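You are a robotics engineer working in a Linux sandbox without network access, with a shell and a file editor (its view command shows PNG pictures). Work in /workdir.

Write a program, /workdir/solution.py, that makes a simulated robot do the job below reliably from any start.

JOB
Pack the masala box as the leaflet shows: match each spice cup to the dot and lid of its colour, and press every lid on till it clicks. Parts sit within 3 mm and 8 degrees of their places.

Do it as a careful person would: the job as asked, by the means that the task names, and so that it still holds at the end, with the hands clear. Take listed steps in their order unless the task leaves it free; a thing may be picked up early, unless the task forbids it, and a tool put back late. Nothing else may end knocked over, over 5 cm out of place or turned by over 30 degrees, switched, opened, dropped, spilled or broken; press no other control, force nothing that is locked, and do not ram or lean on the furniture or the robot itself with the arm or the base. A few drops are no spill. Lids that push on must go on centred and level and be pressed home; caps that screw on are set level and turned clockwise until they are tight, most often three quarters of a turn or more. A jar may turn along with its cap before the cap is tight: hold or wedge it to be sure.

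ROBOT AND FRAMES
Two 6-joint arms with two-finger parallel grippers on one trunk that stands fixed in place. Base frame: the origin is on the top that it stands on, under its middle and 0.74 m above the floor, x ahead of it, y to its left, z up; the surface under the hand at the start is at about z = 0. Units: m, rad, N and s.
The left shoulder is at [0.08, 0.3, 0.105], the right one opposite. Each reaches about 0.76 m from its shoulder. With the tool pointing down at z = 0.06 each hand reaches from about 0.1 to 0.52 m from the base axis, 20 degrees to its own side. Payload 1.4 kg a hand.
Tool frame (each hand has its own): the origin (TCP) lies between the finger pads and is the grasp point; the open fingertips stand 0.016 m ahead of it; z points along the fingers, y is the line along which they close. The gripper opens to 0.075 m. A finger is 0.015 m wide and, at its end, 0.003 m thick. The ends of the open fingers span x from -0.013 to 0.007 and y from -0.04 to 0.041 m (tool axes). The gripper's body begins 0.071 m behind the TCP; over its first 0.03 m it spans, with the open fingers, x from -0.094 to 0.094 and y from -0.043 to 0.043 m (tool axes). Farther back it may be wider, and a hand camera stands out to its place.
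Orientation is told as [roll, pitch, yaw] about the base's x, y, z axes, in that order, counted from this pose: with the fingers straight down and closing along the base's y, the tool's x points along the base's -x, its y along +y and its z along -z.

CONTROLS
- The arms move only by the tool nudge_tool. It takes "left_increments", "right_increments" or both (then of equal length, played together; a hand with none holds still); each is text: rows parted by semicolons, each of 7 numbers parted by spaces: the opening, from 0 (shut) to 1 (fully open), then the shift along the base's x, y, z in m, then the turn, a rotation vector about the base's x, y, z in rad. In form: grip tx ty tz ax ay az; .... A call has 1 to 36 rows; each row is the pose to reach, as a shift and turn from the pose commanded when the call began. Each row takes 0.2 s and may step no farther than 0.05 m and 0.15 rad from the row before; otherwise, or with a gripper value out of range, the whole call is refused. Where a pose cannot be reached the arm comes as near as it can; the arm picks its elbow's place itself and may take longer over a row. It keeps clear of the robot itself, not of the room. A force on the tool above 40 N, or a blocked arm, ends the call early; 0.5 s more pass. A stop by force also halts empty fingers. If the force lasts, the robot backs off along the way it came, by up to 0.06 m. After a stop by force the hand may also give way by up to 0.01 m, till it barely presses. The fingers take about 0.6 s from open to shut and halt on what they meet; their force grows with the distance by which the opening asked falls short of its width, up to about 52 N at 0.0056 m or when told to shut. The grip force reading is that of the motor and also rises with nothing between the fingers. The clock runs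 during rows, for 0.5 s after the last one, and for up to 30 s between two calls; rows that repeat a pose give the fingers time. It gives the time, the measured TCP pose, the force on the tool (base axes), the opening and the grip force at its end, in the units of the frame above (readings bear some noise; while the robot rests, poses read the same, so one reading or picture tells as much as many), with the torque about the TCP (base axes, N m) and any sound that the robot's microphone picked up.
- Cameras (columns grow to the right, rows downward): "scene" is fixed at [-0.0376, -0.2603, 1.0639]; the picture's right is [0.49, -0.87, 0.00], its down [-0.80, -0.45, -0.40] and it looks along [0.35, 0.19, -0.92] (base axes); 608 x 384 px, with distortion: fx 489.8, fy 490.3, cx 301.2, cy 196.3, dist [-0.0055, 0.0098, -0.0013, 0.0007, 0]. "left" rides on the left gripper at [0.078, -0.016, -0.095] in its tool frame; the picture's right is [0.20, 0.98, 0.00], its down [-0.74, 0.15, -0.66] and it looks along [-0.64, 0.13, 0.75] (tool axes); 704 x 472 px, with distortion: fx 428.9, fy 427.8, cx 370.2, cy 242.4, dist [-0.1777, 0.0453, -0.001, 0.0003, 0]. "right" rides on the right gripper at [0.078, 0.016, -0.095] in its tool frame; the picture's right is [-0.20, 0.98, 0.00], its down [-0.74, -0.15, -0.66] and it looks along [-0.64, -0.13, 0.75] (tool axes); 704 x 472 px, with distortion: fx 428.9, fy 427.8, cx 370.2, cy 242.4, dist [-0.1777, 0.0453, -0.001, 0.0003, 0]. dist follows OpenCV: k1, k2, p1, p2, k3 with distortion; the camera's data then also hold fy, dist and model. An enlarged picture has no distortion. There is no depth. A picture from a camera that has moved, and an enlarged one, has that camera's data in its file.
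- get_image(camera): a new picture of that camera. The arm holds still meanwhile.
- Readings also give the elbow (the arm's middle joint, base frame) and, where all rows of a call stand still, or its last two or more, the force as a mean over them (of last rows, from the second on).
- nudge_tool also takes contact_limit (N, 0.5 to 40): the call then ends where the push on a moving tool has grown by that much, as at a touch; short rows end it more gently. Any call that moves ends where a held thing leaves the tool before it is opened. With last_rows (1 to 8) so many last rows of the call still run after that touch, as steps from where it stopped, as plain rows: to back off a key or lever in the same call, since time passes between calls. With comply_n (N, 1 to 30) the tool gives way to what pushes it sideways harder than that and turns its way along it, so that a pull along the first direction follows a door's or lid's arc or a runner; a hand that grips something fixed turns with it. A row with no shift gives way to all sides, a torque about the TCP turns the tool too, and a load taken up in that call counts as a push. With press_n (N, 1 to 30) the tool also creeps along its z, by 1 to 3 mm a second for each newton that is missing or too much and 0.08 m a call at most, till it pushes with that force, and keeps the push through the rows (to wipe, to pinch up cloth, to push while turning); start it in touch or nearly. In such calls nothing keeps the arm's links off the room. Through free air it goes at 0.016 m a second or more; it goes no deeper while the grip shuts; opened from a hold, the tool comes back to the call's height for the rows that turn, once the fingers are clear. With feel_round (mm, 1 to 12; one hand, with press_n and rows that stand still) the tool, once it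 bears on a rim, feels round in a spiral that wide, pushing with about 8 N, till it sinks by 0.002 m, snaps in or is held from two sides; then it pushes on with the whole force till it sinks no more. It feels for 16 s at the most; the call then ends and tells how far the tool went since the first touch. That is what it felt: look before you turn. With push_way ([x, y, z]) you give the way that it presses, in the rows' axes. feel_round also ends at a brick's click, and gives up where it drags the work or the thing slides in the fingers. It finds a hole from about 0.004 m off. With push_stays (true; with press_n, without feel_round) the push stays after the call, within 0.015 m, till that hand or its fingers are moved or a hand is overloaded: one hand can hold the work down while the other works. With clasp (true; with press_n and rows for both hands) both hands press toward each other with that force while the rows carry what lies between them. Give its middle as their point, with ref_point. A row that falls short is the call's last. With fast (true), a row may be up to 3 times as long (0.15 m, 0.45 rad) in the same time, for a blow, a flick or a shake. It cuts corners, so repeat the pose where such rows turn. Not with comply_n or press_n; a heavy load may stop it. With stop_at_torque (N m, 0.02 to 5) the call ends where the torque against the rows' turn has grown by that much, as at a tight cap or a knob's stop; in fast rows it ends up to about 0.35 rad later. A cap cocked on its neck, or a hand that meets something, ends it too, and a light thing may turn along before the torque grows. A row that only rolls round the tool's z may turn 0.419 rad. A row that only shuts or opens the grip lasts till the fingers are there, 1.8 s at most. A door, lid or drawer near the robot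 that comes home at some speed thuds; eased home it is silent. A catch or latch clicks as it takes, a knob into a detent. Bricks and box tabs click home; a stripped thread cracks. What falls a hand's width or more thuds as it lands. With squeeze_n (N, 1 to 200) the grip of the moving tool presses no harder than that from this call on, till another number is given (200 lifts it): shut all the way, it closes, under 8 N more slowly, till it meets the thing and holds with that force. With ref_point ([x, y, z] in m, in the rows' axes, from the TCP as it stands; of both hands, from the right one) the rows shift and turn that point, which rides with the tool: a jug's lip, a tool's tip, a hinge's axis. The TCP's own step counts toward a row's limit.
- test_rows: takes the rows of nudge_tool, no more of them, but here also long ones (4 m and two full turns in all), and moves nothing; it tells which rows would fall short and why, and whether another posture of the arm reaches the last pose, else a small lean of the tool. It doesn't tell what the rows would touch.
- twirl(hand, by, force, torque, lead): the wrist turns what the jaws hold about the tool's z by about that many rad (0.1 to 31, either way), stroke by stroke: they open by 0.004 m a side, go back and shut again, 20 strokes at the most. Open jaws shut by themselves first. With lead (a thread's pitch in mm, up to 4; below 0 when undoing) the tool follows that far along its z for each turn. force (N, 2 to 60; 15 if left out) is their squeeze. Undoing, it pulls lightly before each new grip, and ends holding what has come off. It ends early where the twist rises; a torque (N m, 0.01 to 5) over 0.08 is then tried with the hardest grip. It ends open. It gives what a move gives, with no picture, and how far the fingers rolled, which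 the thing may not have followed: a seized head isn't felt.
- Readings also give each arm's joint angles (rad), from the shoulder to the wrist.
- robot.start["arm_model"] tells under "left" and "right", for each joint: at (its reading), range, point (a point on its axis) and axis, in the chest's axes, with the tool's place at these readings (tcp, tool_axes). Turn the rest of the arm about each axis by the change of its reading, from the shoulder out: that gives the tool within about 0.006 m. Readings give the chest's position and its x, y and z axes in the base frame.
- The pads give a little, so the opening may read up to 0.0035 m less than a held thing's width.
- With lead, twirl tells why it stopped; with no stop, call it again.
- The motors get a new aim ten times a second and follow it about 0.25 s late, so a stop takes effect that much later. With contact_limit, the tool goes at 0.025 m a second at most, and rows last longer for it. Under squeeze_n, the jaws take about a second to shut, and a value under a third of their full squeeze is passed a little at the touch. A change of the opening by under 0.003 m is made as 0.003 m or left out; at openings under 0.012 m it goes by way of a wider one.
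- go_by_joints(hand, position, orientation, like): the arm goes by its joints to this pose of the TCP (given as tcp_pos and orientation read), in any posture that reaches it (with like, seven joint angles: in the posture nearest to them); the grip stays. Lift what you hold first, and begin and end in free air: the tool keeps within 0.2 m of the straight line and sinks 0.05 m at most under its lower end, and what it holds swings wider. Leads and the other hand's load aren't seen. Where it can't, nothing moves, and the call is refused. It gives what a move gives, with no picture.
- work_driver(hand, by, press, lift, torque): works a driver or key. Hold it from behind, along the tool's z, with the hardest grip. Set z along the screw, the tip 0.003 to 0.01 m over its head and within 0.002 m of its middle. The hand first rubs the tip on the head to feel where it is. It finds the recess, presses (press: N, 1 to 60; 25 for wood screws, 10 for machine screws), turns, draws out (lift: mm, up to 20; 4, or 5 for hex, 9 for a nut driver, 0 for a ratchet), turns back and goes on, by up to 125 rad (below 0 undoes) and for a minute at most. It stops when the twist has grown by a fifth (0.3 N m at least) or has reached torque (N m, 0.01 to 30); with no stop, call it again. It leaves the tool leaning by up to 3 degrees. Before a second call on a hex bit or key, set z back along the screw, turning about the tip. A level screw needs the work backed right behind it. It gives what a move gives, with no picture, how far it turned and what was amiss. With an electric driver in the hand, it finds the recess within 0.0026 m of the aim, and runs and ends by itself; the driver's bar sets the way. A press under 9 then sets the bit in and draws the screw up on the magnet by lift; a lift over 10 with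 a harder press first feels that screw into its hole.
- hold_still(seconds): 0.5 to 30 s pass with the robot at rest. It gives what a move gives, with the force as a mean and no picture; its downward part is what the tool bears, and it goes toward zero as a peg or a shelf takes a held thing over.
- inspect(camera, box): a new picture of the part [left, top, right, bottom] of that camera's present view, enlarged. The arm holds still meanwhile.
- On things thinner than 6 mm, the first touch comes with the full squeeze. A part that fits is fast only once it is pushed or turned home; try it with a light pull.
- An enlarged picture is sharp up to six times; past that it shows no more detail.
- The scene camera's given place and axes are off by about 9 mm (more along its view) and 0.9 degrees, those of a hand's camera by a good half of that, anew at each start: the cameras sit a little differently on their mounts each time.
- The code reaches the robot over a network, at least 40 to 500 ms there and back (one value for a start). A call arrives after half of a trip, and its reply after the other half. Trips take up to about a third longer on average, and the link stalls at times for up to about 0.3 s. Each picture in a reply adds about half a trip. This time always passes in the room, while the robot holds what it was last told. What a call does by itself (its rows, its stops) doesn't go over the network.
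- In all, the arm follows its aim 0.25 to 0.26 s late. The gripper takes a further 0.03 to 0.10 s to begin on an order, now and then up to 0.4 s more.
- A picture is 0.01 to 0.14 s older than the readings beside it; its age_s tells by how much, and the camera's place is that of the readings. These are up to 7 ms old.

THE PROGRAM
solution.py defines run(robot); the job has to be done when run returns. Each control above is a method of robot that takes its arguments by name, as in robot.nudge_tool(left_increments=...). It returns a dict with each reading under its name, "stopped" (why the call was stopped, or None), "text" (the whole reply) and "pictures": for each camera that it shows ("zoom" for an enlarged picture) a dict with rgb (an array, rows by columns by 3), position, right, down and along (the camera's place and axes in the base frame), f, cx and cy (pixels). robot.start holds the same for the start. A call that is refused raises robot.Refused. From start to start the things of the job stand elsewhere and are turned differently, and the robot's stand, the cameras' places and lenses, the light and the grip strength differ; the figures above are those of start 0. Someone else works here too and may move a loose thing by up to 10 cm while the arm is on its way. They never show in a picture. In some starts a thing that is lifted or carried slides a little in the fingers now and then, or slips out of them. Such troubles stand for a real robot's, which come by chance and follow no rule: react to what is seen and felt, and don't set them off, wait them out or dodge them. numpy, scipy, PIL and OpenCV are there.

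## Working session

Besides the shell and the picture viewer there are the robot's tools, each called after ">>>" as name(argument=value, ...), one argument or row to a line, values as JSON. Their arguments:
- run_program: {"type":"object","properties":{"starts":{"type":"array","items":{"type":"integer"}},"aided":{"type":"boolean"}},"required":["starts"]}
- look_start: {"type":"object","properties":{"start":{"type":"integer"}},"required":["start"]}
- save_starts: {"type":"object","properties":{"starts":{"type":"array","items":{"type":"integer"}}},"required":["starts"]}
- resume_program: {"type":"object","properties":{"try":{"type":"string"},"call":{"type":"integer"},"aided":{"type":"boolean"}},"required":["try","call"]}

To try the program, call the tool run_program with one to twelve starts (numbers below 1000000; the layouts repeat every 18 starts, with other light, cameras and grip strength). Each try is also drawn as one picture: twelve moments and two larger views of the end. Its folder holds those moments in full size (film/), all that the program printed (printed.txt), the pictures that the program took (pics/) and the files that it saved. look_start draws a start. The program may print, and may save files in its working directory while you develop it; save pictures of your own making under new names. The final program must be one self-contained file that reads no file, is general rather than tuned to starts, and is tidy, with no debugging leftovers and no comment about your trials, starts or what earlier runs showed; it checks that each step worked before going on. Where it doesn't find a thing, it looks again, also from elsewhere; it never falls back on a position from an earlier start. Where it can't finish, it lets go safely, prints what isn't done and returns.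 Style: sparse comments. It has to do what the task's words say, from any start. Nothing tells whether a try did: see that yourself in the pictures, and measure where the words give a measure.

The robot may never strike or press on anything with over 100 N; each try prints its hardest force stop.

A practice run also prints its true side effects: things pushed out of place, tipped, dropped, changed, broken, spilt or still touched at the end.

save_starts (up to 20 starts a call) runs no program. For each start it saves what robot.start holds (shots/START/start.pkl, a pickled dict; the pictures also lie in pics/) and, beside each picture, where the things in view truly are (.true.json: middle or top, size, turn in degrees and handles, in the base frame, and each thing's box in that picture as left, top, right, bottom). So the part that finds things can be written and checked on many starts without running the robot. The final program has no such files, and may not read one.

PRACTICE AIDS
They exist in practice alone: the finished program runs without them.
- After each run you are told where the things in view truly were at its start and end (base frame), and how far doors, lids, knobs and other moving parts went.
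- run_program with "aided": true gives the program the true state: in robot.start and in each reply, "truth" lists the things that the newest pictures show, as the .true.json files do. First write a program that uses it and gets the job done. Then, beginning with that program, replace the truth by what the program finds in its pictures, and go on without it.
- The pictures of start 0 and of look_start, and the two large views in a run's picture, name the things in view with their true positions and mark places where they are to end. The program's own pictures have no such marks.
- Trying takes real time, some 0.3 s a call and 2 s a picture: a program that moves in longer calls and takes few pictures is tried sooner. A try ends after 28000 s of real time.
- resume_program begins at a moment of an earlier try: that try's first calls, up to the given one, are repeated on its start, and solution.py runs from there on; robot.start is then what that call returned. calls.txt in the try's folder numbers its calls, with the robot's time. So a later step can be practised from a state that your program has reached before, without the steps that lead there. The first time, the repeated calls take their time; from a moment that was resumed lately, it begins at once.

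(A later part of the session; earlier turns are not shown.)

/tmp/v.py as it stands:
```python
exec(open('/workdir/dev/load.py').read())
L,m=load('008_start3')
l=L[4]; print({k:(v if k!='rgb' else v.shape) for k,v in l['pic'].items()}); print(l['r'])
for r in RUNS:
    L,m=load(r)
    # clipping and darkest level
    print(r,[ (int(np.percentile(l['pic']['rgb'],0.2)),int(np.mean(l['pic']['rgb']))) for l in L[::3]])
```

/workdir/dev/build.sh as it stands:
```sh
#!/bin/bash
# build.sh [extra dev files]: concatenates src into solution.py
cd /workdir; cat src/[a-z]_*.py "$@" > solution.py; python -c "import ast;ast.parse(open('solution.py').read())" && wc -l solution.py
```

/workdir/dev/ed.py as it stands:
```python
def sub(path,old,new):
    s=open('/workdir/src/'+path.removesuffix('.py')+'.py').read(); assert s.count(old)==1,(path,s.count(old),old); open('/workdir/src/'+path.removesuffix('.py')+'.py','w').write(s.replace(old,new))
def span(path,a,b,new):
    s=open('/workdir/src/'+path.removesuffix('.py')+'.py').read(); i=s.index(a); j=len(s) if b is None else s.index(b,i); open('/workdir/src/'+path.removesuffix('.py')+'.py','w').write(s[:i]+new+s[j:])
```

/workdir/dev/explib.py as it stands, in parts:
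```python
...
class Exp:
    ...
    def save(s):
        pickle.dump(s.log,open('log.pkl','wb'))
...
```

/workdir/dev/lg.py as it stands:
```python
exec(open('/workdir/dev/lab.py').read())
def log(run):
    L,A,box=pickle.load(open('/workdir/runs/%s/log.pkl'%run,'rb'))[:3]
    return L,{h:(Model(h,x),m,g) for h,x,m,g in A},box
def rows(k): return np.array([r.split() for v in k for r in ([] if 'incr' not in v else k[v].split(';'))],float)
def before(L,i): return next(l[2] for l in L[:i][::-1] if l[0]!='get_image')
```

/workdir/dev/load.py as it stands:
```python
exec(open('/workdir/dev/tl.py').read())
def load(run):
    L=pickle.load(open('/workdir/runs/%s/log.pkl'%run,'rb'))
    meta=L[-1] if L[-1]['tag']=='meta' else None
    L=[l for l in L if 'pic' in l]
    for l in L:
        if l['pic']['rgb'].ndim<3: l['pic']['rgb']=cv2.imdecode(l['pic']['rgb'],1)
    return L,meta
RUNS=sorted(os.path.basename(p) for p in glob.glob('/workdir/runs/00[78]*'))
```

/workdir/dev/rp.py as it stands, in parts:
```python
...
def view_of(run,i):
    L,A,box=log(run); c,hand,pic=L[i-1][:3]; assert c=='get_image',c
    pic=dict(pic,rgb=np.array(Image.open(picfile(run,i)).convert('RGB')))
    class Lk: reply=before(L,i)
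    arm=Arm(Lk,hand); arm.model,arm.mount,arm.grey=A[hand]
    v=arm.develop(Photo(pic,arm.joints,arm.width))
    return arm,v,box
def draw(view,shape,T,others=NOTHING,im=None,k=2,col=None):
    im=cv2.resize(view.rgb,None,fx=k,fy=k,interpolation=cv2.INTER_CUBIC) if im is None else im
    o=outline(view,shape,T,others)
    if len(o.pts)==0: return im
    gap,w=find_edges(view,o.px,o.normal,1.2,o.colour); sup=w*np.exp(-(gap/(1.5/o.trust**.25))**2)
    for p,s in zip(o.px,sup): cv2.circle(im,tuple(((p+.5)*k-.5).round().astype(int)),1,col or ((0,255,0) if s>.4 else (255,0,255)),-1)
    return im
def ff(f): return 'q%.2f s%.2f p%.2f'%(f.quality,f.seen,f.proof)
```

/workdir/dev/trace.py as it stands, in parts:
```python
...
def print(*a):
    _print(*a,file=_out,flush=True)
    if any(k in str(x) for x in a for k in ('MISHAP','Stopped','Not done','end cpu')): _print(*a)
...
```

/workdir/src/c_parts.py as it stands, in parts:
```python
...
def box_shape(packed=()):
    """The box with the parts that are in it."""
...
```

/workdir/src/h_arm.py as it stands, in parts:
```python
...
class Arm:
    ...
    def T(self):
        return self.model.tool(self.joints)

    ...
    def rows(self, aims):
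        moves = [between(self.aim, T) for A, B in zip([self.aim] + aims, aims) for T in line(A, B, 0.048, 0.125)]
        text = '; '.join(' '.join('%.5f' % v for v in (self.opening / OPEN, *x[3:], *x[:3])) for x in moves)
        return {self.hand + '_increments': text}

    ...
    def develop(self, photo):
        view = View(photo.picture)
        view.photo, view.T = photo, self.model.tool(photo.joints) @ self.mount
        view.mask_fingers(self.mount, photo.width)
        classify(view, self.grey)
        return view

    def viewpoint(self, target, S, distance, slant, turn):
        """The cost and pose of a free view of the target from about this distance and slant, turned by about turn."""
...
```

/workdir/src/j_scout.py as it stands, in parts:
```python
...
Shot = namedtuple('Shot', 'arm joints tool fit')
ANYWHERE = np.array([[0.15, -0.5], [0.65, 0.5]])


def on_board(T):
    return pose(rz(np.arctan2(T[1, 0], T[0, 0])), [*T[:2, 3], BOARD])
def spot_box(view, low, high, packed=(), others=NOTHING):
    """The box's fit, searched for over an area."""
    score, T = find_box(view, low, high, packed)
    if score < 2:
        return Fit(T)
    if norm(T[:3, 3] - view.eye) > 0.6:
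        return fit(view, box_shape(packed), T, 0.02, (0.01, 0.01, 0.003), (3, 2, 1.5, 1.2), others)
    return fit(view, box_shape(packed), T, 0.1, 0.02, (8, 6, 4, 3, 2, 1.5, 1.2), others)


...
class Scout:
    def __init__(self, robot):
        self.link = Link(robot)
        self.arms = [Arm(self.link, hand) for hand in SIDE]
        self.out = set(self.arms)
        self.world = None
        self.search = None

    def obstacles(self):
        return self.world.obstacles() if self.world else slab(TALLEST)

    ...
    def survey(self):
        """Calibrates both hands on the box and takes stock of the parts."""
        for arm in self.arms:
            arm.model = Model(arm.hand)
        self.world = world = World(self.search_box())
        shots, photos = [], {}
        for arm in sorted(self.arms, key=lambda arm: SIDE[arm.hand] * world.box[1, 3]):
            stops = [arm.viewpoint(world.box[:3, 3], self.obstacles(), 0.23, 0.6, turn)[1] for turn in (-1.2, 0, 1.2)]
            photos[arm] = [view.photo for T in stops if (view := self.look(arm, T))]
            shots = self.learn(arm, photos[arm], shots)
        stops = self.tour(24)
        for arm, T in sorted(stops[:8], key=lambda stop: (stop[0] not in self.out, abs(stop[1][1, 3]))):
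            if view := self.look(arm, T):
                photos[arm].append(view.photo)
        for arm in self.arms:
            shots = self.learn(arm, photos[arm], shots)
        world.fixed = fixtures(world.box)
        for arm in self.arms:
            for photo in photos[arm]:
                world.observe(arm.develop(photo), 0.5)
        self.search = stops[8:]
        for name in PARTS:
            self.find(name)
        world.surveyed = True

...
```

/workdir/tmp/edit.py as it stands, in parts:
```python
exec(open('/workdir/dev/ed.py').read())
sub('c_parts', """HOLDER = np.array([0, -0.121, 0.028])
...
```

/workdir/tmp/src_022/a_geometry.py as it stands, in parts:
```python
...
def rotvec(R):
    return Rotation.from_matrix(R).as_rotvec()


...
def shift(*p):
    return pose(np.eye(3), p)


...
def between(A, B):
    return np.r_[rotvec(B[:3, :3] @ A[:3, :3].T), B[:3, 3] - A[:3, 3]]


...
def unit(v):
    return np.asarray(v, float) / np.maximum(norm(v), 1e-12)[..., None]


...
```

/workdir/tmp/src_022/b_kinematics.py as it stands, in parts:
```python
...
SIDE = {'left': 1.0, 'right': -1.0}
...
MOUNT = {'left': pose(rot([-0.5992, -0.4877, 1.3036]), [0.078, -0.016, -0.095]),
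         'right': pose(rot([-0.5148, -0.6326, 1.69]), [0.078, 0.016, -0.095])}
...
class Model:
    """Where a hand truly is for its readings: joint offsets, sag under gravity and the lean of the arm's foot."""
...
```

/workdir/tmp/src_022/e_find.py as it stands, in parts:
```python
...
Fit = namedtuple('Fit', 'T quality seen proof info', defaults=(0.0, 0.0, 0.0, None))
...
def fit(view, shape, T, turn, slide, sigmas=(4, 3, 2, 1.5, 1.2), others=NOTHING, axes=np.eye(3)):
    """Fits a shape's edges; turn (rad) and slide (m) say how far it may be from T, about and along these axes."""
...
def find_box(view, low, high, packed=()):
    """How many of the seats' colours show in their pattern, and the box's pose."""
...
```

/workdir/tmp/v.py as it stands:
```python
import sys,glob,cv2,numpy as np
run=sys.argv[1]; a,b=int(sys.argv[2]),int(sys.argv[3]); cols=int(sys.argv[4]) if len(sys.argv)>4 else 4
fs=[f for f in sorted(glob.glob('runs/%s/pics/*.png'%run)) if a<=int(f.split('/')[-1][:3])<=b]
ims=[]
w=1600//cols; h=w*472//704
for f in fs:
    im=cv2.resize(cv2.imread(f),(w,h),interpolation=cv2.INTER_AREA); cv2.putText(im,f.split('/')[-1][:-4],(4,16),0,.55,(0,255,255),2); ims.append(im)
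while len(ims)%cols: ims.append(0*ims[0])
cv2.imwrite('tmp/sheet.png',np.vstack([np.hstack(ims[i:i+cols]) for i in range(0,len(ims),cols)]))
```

```bash
cd /workdir; cat runs/035_start404/trace.txt | cut -c1-200; ls runs/035_start404/pics; python tmp/v.py 035_start404 0 30 4; cat dev/rp.py
```

```text
  10.7 calibrate 1 [422.3 230.9  12. ] 1.3 1
  10.7 #7 MISHAP None the pictures of the box do not agree
  27.9 calibrate 1 [422.5 230.6  12. ] 1.4 1
  27.9 #17 MISHAP None the pictures of the box do not agree
  45.4 calibrate 1 [422.3 230.7  12. ] 1.3 1
  45.4 #27 MISHAP None the pictures of the box do not agree
Not done: the yellow cup, the red cup, the green cup, the white cup, the black cup, the blue cup, the orange cup, the yellow lid, the red lid, the green lid, the white lid, the black lid, the blue lid
  52.2 end cpu 4 pics 11 calls 29 packed 0
000_left.json
000_left.png
000_right.json
000_right.png
000_scene.json
000_scene.png
004_right.json
004_right.png
006_right.json
006_right.png
008_right.json
008_right.png
012_scene.json
012_scene.png
016_right.json
016_right.png
018_right.json
018_right.png
020_right.json
020_right.png
024_scene.json
024_scene.png
028_right.json
028_right.png
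030_right.json
030_right.png
032_right.json
032_right.png
exec(open('/workdir/dev/lg.py').read())
from PIL import Image
np.set_printoptions(precision=2,suppress=True,linewidth=170)
def picfile(run,i):
    # i: 1-based number in the trace log
    L=log(run)[0]; n=sum(l[0]=='get_image' for l in L[:i])
    fs=sorted(f for f in glob.glob('/workdir/runs/%s/pics/*.png'%run) if not os.path.basename(f).startswith('000'))
    return fs[n-1]
def view_of(run,i):
    L,A,box=log(run); c,hand,pic=L[i-1][:3]; assert c=='get_image',c
    pic=dict(pic,rgb=np.array(Image.open(picfile(run,i)).convert('RGB')))
    class Lk: reply=before(L,i)
    arm=Arm(Lk,hand); arm.model,arm.mount,arm.grey=A[hand]
    v=arm.develop(Photo(pic,arm.joints,arm.width))
    return arm,v,box
def draw(view,shape,T,others=NOTHING,im=None,k=2,col=None):
    im=cv2.resize(view.rgb,None,fx=k,fy=k,interpolation=cv2.INTER_CUBIC) if im is None else im
    o=outline(view,shape,T,others)
    if len(o.pts)==0: return im
    gap,w=find_edges(view,o.px,o.normal,1.2,o.colour); sup=w*np.exp(-(gap/(1.5/o.trust**.25))**2)
    for p,s in zip(o.px,sup): cv2.circle(im,tuple(((p+.5)*k-.5).round().astype(int)),1,col or ((0,255,0) if s>.4 else (255,0,255)),-1)
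    return im
def ff(f): return 'q%.2f s%.2f p%.2f'%(f.quality,f.seen,f.proof)
```

View /workdir/tmp/sheet.png

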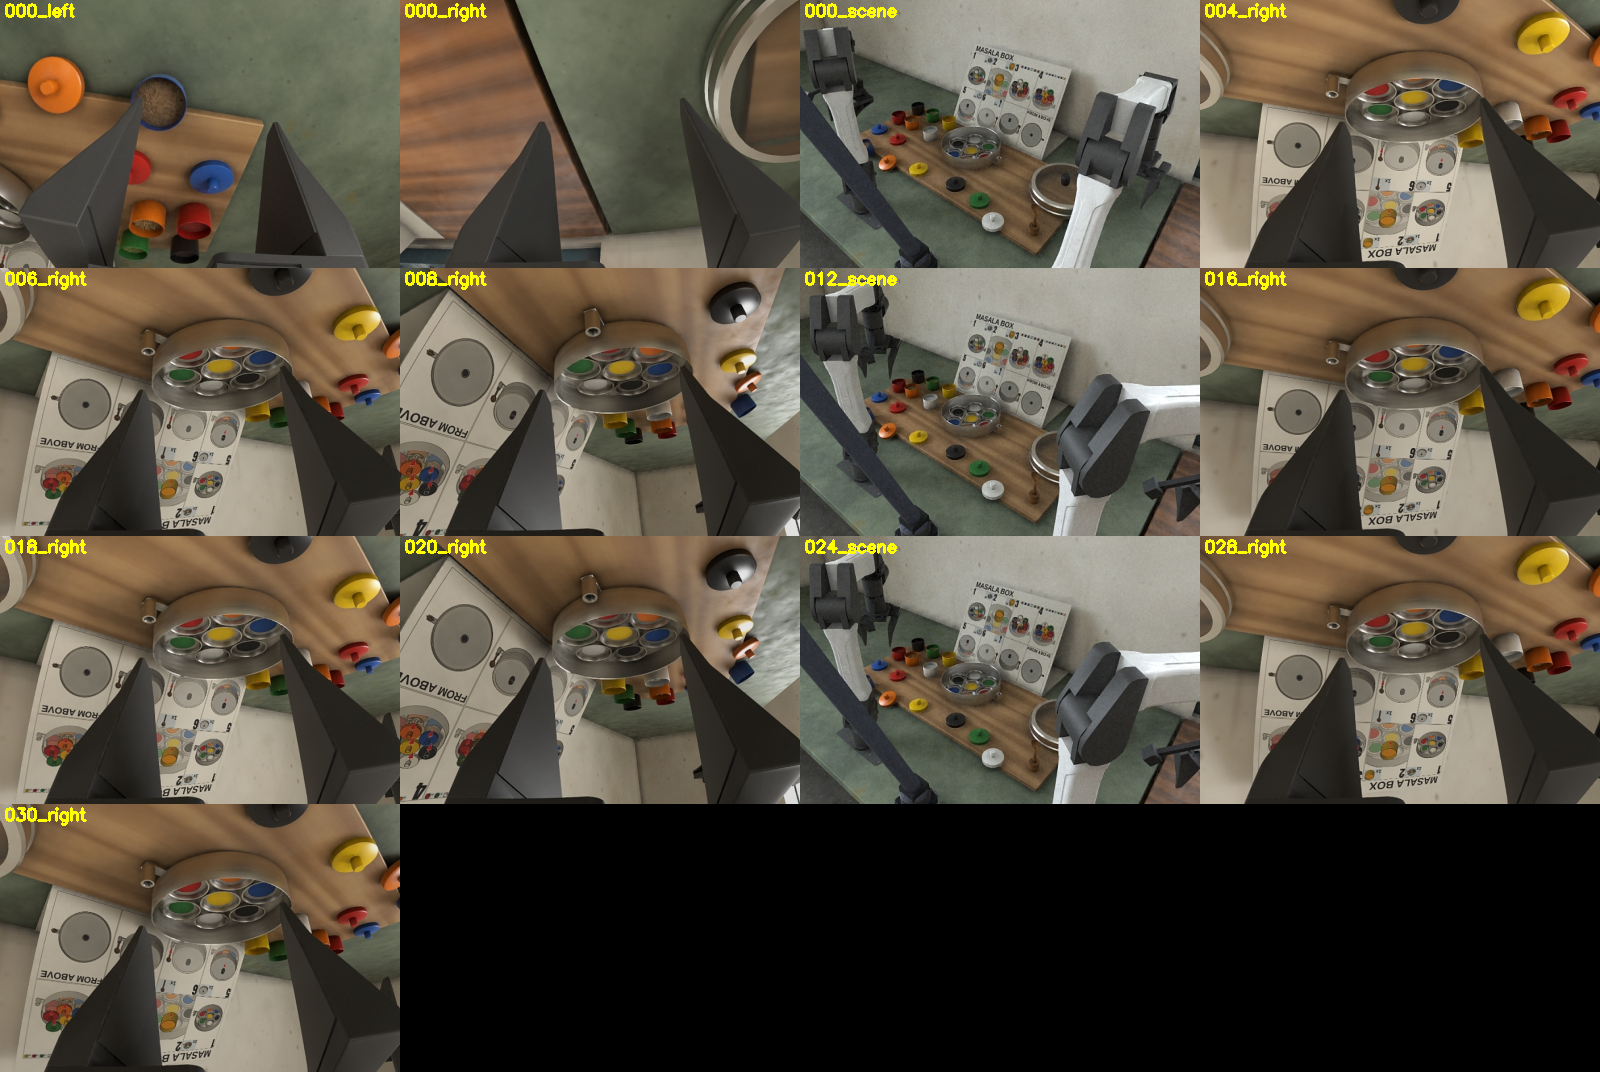

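```bash
cd /workdir; cat dev/lg.py; cat src/d_view.py | sed -n 1,139p
```

```text
exec(open('/workdir/dev/lab.py').read())
def log(run):
    L,A,box=pickle.load(open('/workdir/runs/%s/log.pkl'%run,'rb'))[:3]
    return L,{h:(Model(h,x),m,g) for h,x,m,g in A},box
def rows(k): return np.array([r.split() for v in k for r in ([] if 'incr' not in v else k[v].split(';'))],float)
def before(L,i): return next(l[2] for l in L[:i][::-1] if l[0]!='get_image')
# ---------------------------------------------------------------- pictures

def sample(img, px):
    px = np.asarray(px, np.float32)
    flat = px.reshape(-1, 2)
    rows = np.resize(flat, (-(-len(flat) // 256), 256, 2))
    out = cv2.remap(img, rows, None, cv2.INTER_LINEAR, borderMode=cv2.BORDER_REPLICATE)
    return out.reshape(-1, *img.shape[2:])[:len(flat)].reshape(*px.shape[:-1], *img.shape[2:])


def tones(rgb):
    """Log brightness and two log colour ratios."""
    g = np.log(cv2.GaussianBlur(rgb.astype(np.float32), (0, 0), 0.7) + 20)
    return np.dstack([g.mean(2), 1.3 * (g[..., 0] - g[..., 1]), 1.3 * (g[..., 1] - g[..., 2])])


class View:
    def __init__(self, picture):
        self.rgb = np.ascontiguousarray(picture['rgb'])
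        u, _, vt = np.linalg.svd(np.array([picture['right'], picture['down'], picture['along']], float).T)
        self.T = pose(u @ vt, picture['position'])
        self.f = np.array([picture['f'], picture.get('fy', picture['f'])], float)
        self.c = np.array([picture['cx'], picture['cy']], float)
        self.dist = np.zeros(5) if picture.get('dist') is None else np.array(picture['dist'], float)
        self.size = np.array(self.rgb.shape[1::-1])
        self.tones = tones(self.rgb)
        self.light = cv2.GaussianBlur((self.rgb.astype(np.float32) / 255) ** 2, (0, 0), 0.5)
        self.hand_mask = np.zeros(self.rgb.shape[:2], np.float32)
        self.mount = self.photo = self.odds = None

    @property
    def eye(self):
        return self.T[:3, 3]

    def pixels(self, pts):
        z = np.maximum(pts[..., 2], 1e-3)
        x, y = pts[..., 0] / z, pts[..., 1] / z
        k1, k2, p1, p2, k3 = self.dist
        r2 = np.minimum(x * x + y * y, 2.0)
        g = 1 + r2 * (k1 + r2 * (k2 + r2 * k3))
        u = x * g + 2 * p1 * x * y + p2 * (r2 + 2 * x * x)
        v = y * g + 2 * p2 * x * y + p1 * (r2 + 2 * y * y)
        return np.clip(np.stack([u, v], -1) * self.f + self.c, -5000, 5000)

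    def project(self, pts):
        return self.pixels(apply(inv(self.T), pts))

    def level(self, p, z):
        """The point at height z that shows where p does."""
        return self.eye + (p - self.eye) * (z - self.eye[2]) / (p[2] - self.eye[2])

    def mask_fingers(self, mount, width):
        self.mount, mask = mount, np.zeros_like(self.hand_mask)
        for s in (1, -1):
            ring = np.array([[[x, s * (width / 2 + t), z] for x in (FINGER_FRONT, back) for t in (0, thick)]
                             for z, back, thick in FINGER])
            for piece in np.concatenate([ring[:-1], ring[1:]], 1):
                px = self.pixels(apply(inv(mount), piece)).round().astype(np.int32)
                cv2.fillConvexPoly(mask, cv2.convexHull(px), 1.0)
        self.hand_mask = cv2.dilate(mask, np.ones((7, 7)))
        self.hand_mask[int(self.pixels(apply(inv(mount), [FINGER_FRONT, 0, -0.058]))[1]):] = 1

    def sees(self, pts):
        px = self.project(pts)
        ok = (px > 4).all(-1) & (px < self.size - 5).all(-1)
        if self.mount is not None:
            before = apply(self.mount @ inv(self.T), pts)[..., 0] > FINGER_FRONT + 0.001
            ok &= before | (sample(self.hand_mask, px) < 0.5)
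        return ok


def profiles(img, px, normal, s, breadth=1.5):
    line = px[:, None] + normal[:, None] * s[:, None]
    side = breadth * normal[:, None, ::-1] * [1, -1]
    return sample(img, np.stack([line - side, line, line + side])).mean(0)


def find_edges(view, px, normal, sigma, colour=None, soft=0.12):
    """Distance along each normal to the likeliest edge, and its weight; colour (index or -1) lies inside."""
    step = 0.5 if sigma < 2 else 1.0
    reach, k = np.ceil(2.5 * sigma) + 3, int(round(1 / step))
    s = np.arange(-reach, reach + 0.01, step)
    tone = profiles(view.tones, px, normal, s, 2.5)
    e = norm(tone[:, 2 * k:] - tone[:, :-2 * k])
    s, peak = s[k + 1:-k - 1], e[:, 1:-1]
    gain = peak / (peak + soft) * (peak >= e[:, :-2]) * (peak > e[:, 2:])
    for index in set(() if colour is None else colour) - {-1}:
        m = colour == index
        inner, outer = (profiles(view.odds[index], px[m], normal[m], s + d) for d in (-2.5, 2.5))
        gain[m] *= 0.15 + 0.85 * np.sqrt(inner) * (1 - 0.6 * outer)
    best = np.argmax(gain * np.exp(-0.5 * (s / sigma) ** 2), 1)
    gap, weight = s[best], gain[np.arange(len(px)), best]
    # Blur acts on linear light, so only there does an edge lie where it is steepest.
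    s = np.arange(-3, 3.01, 0.5)
    middle = s[1:] - 0.25
    window = np.exp(-0.5 * (middle / 1.3) ** 2)
    for _ in range(3 if sigma < 2 else 1):
        slope = np.diff(profiles(view.light, px + normal * gap[:, None], normal, s), axis=1)
        way = (slope * window[:, None]).sum(1, keepdims=True)
        mass = np.maximum((slope * way).sum(-1), 0) * window
        gap = gap + np.clip(1.5 * (mass @ middle) / (mass.sum(1) + 1e-15), -0.5, 0.5)
    return gap, weight


def edge_map(view, blur):
    g = norm(np.dstack([cv2.Sobel(view.tones, -1, 1, 0), cv2.Sobel(view.tones, -1, 0, 1)])) / 4
    return cv2.GaussianBlur(g / (g + 0.2), (0, 0), blur)


def find_mount(hand, views):
    """The camera's place on the hand, from the outline of the open fingers."""
    front = [(FINGER_FRONT, t, z) for z, t in [(-0.032, 0.0162), (-0.022, 0.0119), (-0.012, 0.0077), (-0.006, 0.0063),
                                               (0.0, 0.0053), (0.008, 0.0038), (0.0155, 0.0025), (0.016, -0.0002)]]
    back = [(x, 0.0326 * (0.016 - z) - 0.0002, z) for z, x in [(0.016, -0.0038), (0.013, -0.007), (0.006, -0.0143),
                                                               (0.0, -0.0198), (-0.012, -0.0292), (-0.022, -0.0372)]]
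    line = np.array(front + back) + [0, OPEN / 2, 0]
    start, run = (np.vstack([a, a * [1, -1, 1]]) for a in (line[:-1], np.diff(line, axis=0)))
    pts = np.vstack([start + u * run for u in (0.1, 0.3, 0.5, 0.7, 0.9)])
    along = np.tile(unit(run), (5, 1))

    def image(x, p):
        return views[0].pixels(apply(inv(moved(MOUNT[hand], x)), p))

    offsets = grid(*[np.arange(-0.015, 0.0151, 0.001)] * 3)
    edges = sum(edge_map(v, 1.5) for v in views)
    x = np.r_[0, 0, 0, offsets[sample(edges, image(np.zeros(6), pts[::3] - offsets[:, None])).mean(1).argmax()]]
    for sigma in (4, 3, 2, 1.5, 1.5):
        px = image(x, pts)
        normal = unit((image(x, pts + 1e-4 * along) - px)[:, ::-1] * [1, -1])
        found = np.array([find_edges(v, px, normal, sigma, soft=0.5) for v in views])

        def misfit(y):
            gap = (((image(y, pts) - px) * normal).sum(1) - found[:, 0]) * found[:, 1]
            return np.r_[gap.ravel(), 50 * y[:3]]

        x = least_squares(misfit, x, loss='cauchy', f_scale=sigma / 6, x_scale=0.001).x
    return moved(MOUNT[hand], x)
```

```bash
cd /workdir; cat > tmp/t1.py <<'EOF'
exec(open('/workdir/dev/rp.py').read())
run='035_start404'; L,A,box=log(run)
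print(A['right'][1], MOUNT['right'], between(MOUNT['right'],A['right'][1])*1e3, A['right'][2])
ims=[]
for i,l in enumerate(L,1):
    if l[0]=='get_image' and l[1]=='right' and i<10:
        arm,v,_=view_of(run,i); arm.model=Model('right'); v=arm.develop(v.photo)
        c=box[:2,3]; sc,T=find_box(v,c-.08,c+.08)
        f=spot_box(v,c-.08,c+.08)
        print(i,'score %.2f'%sc,T[:3,3]*1e3,np.degrees(rotvec(T[:3,:3])),ff(f),f.T[:3,3]*1e3,np.degrees(rotvec(f.T[:3,:3])), 'slant',np.degrees(np.arccos(unit(v.eye-box[:3,3])[2])))
        im=draw(v,box_shape(),T,col=(0,255,255)); im=draw(v,box_shape(),f.T,im=im); ims.append(im[100:620,380:1180])
Image.fromarray(np.vstack(ims)).save('tmp/a.png')
EOF
python tmp/t1.py
```

```text
[[-0.2  -0.74 -0.64  0.08]
 [ 0.98 -0.15 -0.13  0.02]
 [ 0.   -0.66  0.75 -0.09]
 [ 0.    0.    0.    1.  ]] [[-0.2  -0.74 -0.64  0.08]
 [ 0.98 -0.15 -0.13  0.02]
 [ 0.   -0.66  0.75 -0.1 ]
 [ 0.    0.    0.    1.  ]] [ 3.07 -1.34 -1.23  0.77 -0.12  3.68] [0.06 0.12]
3 score 5.07 [428.26 248.68  12.  ] [0. 0. 0.] q0.65 s0.94 p3.13 [419.76 240.21  14.98] [1.57 0.54 1.27] slant 58.452830072891494
5 score 5.03 [432.26 260.68  12.  ] [0. 0. 0.] q0.41 s0.95 p1.64 [422.69 250.13  14.84] [ 0.98 -0.57 -0.29] slant 58.34935358354766
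7 score 5.13 [428.26 264.68  12.  ] [0. 0. 0.] q0.40 s0.94 p1.33 [421.49 240.13  23.74] [-0.11 -0.12  1.07] slant 58.38786885765518
```

View /workdir/tmp/a.png

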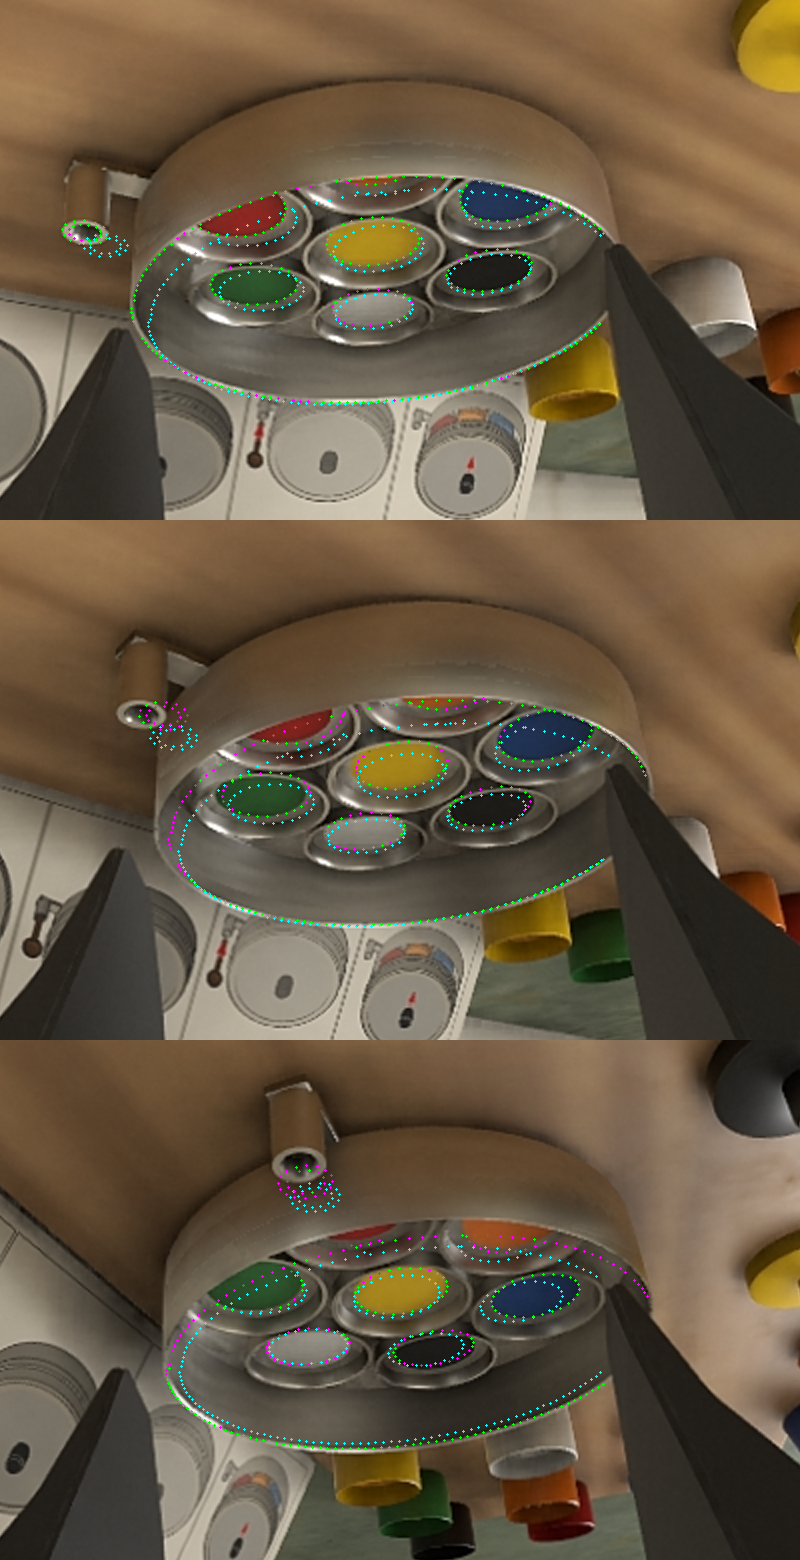

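```bash
cd /workdir; cat > dev/ev11.py <<'EOF'
# first-round box fits on the calibration photos, with the default arm model
exec(open('/workdir/dev/rp.py').read())
import sys
from multiprocessing import Pool
def multi(view,low,high,ks):
    score,T=find_box(view,low,high)
    if score<2: return [Fit(T)]*len(ks)
    return [fit(view,box_shape(),shift(*k*(view.eye-T[:3,3]))@T,0.1,0.02,(8,6,4,3,2,1.5,1.2)) for k in ks]
KS=(0,.06,-.06,.12,-.12)
def one(d):
    cv2.setNumThreads(1); run=os.path.basename(d); L,A,box=log(run); out=[]
    idx=[i for i,l in enumerate(L,1) if l[0]=='get_image' and l[1]!='scene'][:6]
    for i in idx:
        arm,v,_=view_of(run,i); arm.model=Model(arm.hand); v=arm.develop(v.photo); c=box[:2,3]
        out.append((run,i,arm.hand,[f.quality for f in multi(v,c-.08,c+.08,KS)]))
    return out
ds=sorted(d for g in sys.argv[1:] for d in glob.glob('/workdir/runs/%s_start*'%g) if os.path.exists(d+'/log.pkl'))
R=sum(Pool(2).map(one,ds),[]); Q=np.array([r[3] for r in R])
print(len(Q),'accepted: single',(Q[:,0]>.5).sum(),'three',(Q[:,:3].max(1)>.5).sum(),'five',(Q.max(1)>.5).sum())
for r,q in zip(R,Q):
    if q[0]<=.5 or q.max()>q[0]+.05: print(r[:3],q)
EOF
time python dev/ev11.py 019 020 030 035
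```

```text
288 accepted: single 281 three 285 five 286
('019_start62', 7, 'right') [0.38 0.37 0.24 0.5  0.25]
('019_start69', 15, 'right') [0.52 0.73 0.35 0.66 0.29]
('030_start303', 15, 'right') [0.53 0.74 0.37 0.41 0.31]
('035_start404', 5, 'right') [0.41 0.66 0.32 0.66 0.23]
('035_start404', 7, 'right') [0.4  0.44 0.36 0.66 0.26]
('035_start404', 13, 'right') [0.42 0.66 0.41 0.66 0.25]
('035_start404', 15, 'right') [0.48 0.66 0.4  0.66 0.23]
('035_start404', 17, 'right') [0.39 0.66 0.39 0.65 0.28]
('035_start407', 7, 'left') [0.47 0.48 0.47 0.48 0.39]
real	0m52.390s
user	1m36.126s
sys	0m1.615s
```

```bash
cd /workdir; sed -n 1,20p src/a_geometry.py; python - <<'EOF'
exec(open('dev/ed.py').read())
sub('j_scout','''    """The box's fit, searched for over an area."""''','''    """The box's fit, searched for over an area. A hand's camera may be nearer or farther than its readings say."""''')
sub('j_scout','''    return fit(view, box_shape(packed), T, 0.1, 0.02, (8, 6, 4, 3, 2, 1.5, 1.2), others)
''','''    starts = [shift(*nearer * (view.eye - T[:3, 3])) @ T for nearer in (0, -0.05, 0.05, 0.1, 0.15)]
    fits = [fit(view, box_shape(packed), start, 0.1, 0.02, (8, 6, 4, 3, 2, 1.5, 1.2), others) for start in starts]
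    return max(fits, key=lambda f: f.quality + 0.02 * (f is fits[0]))
''')
sub('j_scout','''        self.search = None

    def obstacles''','''        self.search = None
        self.outlooks = cycle([(0.23, 0.6, (-1.2, 0, 1.2)), (0.27, 0.45, (-0.9, -0.3, 0.3, 0.9)), (0.2, 0.7, (-1.5, -0.5, 0.5, 1.5))])

    def obstacles''')
EOF
grep -n "import" src/*.py
```

```text
"""Packs the masala box: seven cups, their lids, the glass lid and the spoon."""
from collections import namedtuple
from itertools import product

import cv2
import numpy as np
from scipy.optimize import least_squares
from scipy.spatial.transform import Rotation

UP = np.array([0.0, 0.0, 1.0])
DOWN = np.diag([-1.0, 1.0, -1.0])


# ---------------------------------------------------------------- geometry

def rx(a):
    c, s = np.cos(a), np.sin(a)
    return np.array([[1, 0, 0], [0, c, -s], [0, s, c]])


src/a_geometry.py:2:from collections import namedtuple
src/a_geometry.py:3:from itertools import product
src/a_geometry.py:5:import cv2
src/a_geometry.py:6:import numpy as np
src/a_geometry.py:7:from scipy.optimize import least_squares
src/a_geometry.py:8:from scipy.spatial.transform import Rotation
```

```bash
cd /workdir; python - <<'EOF'
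exec(open('dev/ed.py').read())
sub('a_geometry','from itertools import product','from itertools import cycle, product')
sub('j_scout','''        self.outlooks = cycle([(0.23, 0.6, (-1.2, 0, 1.2)), (0.27, 0.45, (-0.9, -0.3, 0.3, 0.9)), (0.2, 0.7, (-1.5, -0.5, 0.5, 1.5))])
''','''        self.first_looks = cycle(FIRST_LOOKS)
''')
sub('j_scout','''ANYWHERE = np.array([[0.15, -0.5], [0.65, 0.5]])
''','''ANYWHERE = np.array([[0.15, -0.5], [0.65, 0.5]])
# Distance, slant and turns of the calibration pictures, for one attempt after another.
FIRST_LOOKS = [(0.23, 0.6, (-1.2, 0, 1.2)), (0.27, 0.45, (-0.9, -0.3, 0.3, 0.9)), (0.2, 0.7, (-1.5, -0.5, 0.5, 1.5))]
''')
sub('j_scout','''        shots, photos = [], {}
        for arm in sorted(self.arms, key=lambda arm: SIDE[arm.hand] * world.box[1, 3]):
            stops = [arm.viewpoint(world.box[:3, 3], self.obstacles(), 0.23, 0.6, turn)[1] for turn in (-1.2, 0, 1.2)]
''','''        shots, photos, (distance, slant, turns) = [], {}, next(self.first_looks)
        for arm in sorted(self.arms, key=lambda arm: SIDE[arm.hand] * world.box[1, 3]):
            stops = [arm.viewpoint(world.box[:3, 3], self.obstacles(), distance, slant, turn)[1] for turn in turns]
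''')
EOF
grep -h "calibrate" runs/0{19,20,30,35}_*/trace.txt | awk '{print $3, $NF}' | sort | uniq -c | sort -k2n -k3n; grep -B8 -A3 "own way\|does not get there" runs/035_start40[38]/trace.txt | cut -c1-170
```

```text
      3 1 1
      1 2 2
      1 2 2.8
      1 3 0.8
      2 3 1.0
      1 3 1.2
      1 3 1.4
      2 3 1.5
      3 3 1.6
      4 3 1.7
      1 3 1.8
      1 3 1.9
      2 3 2.1
      2 3 2.3
      1 3 2.5
      3 3 2.6
     22 3 3
      1 5 2.8
      1 5 5
      2 6 1.2
      2 6 1.4
      6 6 1.5
      3 6 1.6
      6 6 1.7
      1 6 1.8
      1 6 1.9
      1 6 2.0
      3 6 2.1
      4 6 2.2
      4 6 2.3
      1 6 2.4
      3 6 2.5
      2 6 2.6
      1 6 2.8
      1 6 3.0
     35 6 6
      1 7 1.7
      1 7 1.8
      1 7 2.1
      1 7 2.2
      4 7 2.4
      2 7 2.7
      2 7 2.8
      1 7 3.3
      2 7 3.7
      1 7 4.1
      1 7 5.0
     11 7 7
      1 8 1.6
      1 8 2.3
      1 8 2.4
      1 8 2.5
      1 8 2.9
      3 8 3.1
      1 8 4.5
      1 8 5.0
      1 8 6.0
     14 8 8
      1 9 1.8
      1 9 3.1
      1 9 3.3
      5 9 9
      1 10 3.3
      1 10 6.0
      2 10 10
      1 11 11
runs/035_start403/trace.txt- 332.1 #200 {'contact_limit': 12} None [] [-0.5 -0.3  0.3] w 50.9 23.8
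runs/035_start403/trace.txt- 332.1   lowered, left 0.2
runs/035_start403/trace.txt- 336.0 box q0.71 s0.86 p0.62 6 [-2.4  1.2  5.7 -0.4  0.6  0.4]
runs/035_start403/trace.txt- 336.0 #204 SITS ('cup', 'blue') q0.69 s0.92 p0.59 [-0.1  0.9  0.6] tilt [0.2 0.6 0. ]
runs/035_start403/trace.txt- 338.1 PLAN ('cup', 'orange') [207.7 190.8   9.4] t29 3.4 right [ 32.   0. 121.] None
runs/035_start403/trace.txt- 344.1 #208 observe ('cup', 'orange') ('q0.71 s0.97 p0.76', [206.3, 198.3, 8.6], 23)
runs/035_start403/trace.txt- 344.1 PLAN ('cup', 'orange') [206.3 198.3   8.6] t23 3.0 right [13.  0. 44.] None
runs/035_start403/trace.txt- 350.5 #211 observe ('cup', 'orange') ('q0.65 s0.89 p0.59', [206.2, 197.5, 9.0], 25)
runs/035_start403/trace.txt: 350.5 #211 MISHAP ('cup', 'orange') the robot is in its own way
runs/035_start403/trace.txt- 352.9 #212 {} None ['right hand out of reach, approached as far as the arm can: row 2 (row 2: the arm would meet the other arm; short by 0.00
runs/035_start403/trace.txt- 356.4 box q0.70 s0.96 p0.66 7 [ 0.3  2.4 -4.7  0.3  0.8  0.5]
runs/035_start403/trace.txt- 356.4 PLAN ('cup', 'orange') [206.2 197.5   9. ] t25 3.4 right [ 32.   0. 144.] None
--
runs/035_start408/trace.txt- 219.4 #110   settled [-0.2  0.   0.4] [-2.1 -2.7 -1.4]
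runs/035_start408/trace.txt- 220.9 #111 {'contact_limit': 12} None [] [0.6 0.  3.8] w 51.2 21.3
runs/035_start408/trace.txt- 220.9   lowered, left 1.1
runs/035_start408/trace.txt- 225.3 box q0.76 s0.34 p0.21 3 [-10.    0.7  -0.5  -0.7  -0.    0.4]
runs/035_start408/trace.txt- 225.3 #115 SITS ('cup', 'green') q0.53 s0.92 p0.35 [-0.4  0.6  0.3] tilt [0.1 0.1 0. ]
runs/035_start408/trace.txt- 227.6 PLAN ('cup', 'white') [395.8 -12.4  11.4] t1 0.5 right [13.  0. 41.] None
runs/035_start408/trace.txt- 230.4 #118 observe ('cup', 'white') ('q0.65 s1.00 p0.64', [396.8, -15.2, 12.1], 0)
runs/035_start408/trace.txt- 237.6 #123   settled [-0.8 -0.8 -2.8] [-7.7 -2.4 -2. ]
runs/035_start408/trace.txt: 237.6 #123 MISHAP ('cup', 'white') the hand does not get there
runs/035_start408/trace.txt- 241.5 box q0.69 s0.94 p0.59 4 [-0.9 -0.5  3.8  0.2 -0.9  0.5]
runs/035_start408/trace.txt- 241.5 PLAN ('cup', 'white') [396.7 -15.2  12.1] t0 0.7 right [13.  0. 10.] None
runs/035_start408/trace.txt- 243.7 #128 observe ('cup', 'white') ('q0.73 s1.00 p0.83', [396.7, -15.5, 11.5], 0)
```

```bash
cd /workdir; cat > tmp/t2.py <<'EOF'
exec(open('/workdir/dev/rp.py').read())
L,A,box=log('035_start408')
for i in range(117,126):
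    c,k,r=L[i-1][:3]
    if c=='nudge_tool':
        R=rows(k); print(i,len(R),R[-1][1:4]*1e3,np.array(r['right_tcp_pos'])*1e3,r['right_ft_force'],r['stopped'],r['clock'])
    else: print(i,c)
EOF
python tmp/t2.py
```

```text
117 10 [-89.63 186.47 -38.58] [389.1  -8.8 103.7] [3.6, 3.6, 1.3] None 230.4
118 get_image
119 3 [  8.2    4.87 -32.98] [397.   -3.3  73.3] [-3.7, -2.1, -0.5] None 233.4
120 4 [  3.81   3.48 -20.49] [400.9   1.   54. ] [-1.8, -1.7, 0.7] None 234.9
121 1 [ 0.12 -0.33 -1.1 ] [401.4   1.2  52.4] [0.1, -0.2, 0.9] None 235.8
122 1 [-0.13 -0.43 -0.3 ] [401.3   1.2  52.3] [-0.5, -0.2, 1.7] None 236.7
123 1 [-0.08 -0.43 -0.25] [400.3  -0.4  48.9] [4.1, 3.9, 1.2] None 237.6
124 5 [-0.69 -1.25 38.59] [401.8  -0.4  87.3] [-0.1, -1.0, -1.4] None 239.3
125 7 [ -36.68 -169.56   63.38] [ 364.7 -170.   151.9] [4.1, 1.9, 1.0] None 241.5
```

```bash
cd /workdir; dev/build.sh dev/trace.py
```

```text
1842 solution.py
```

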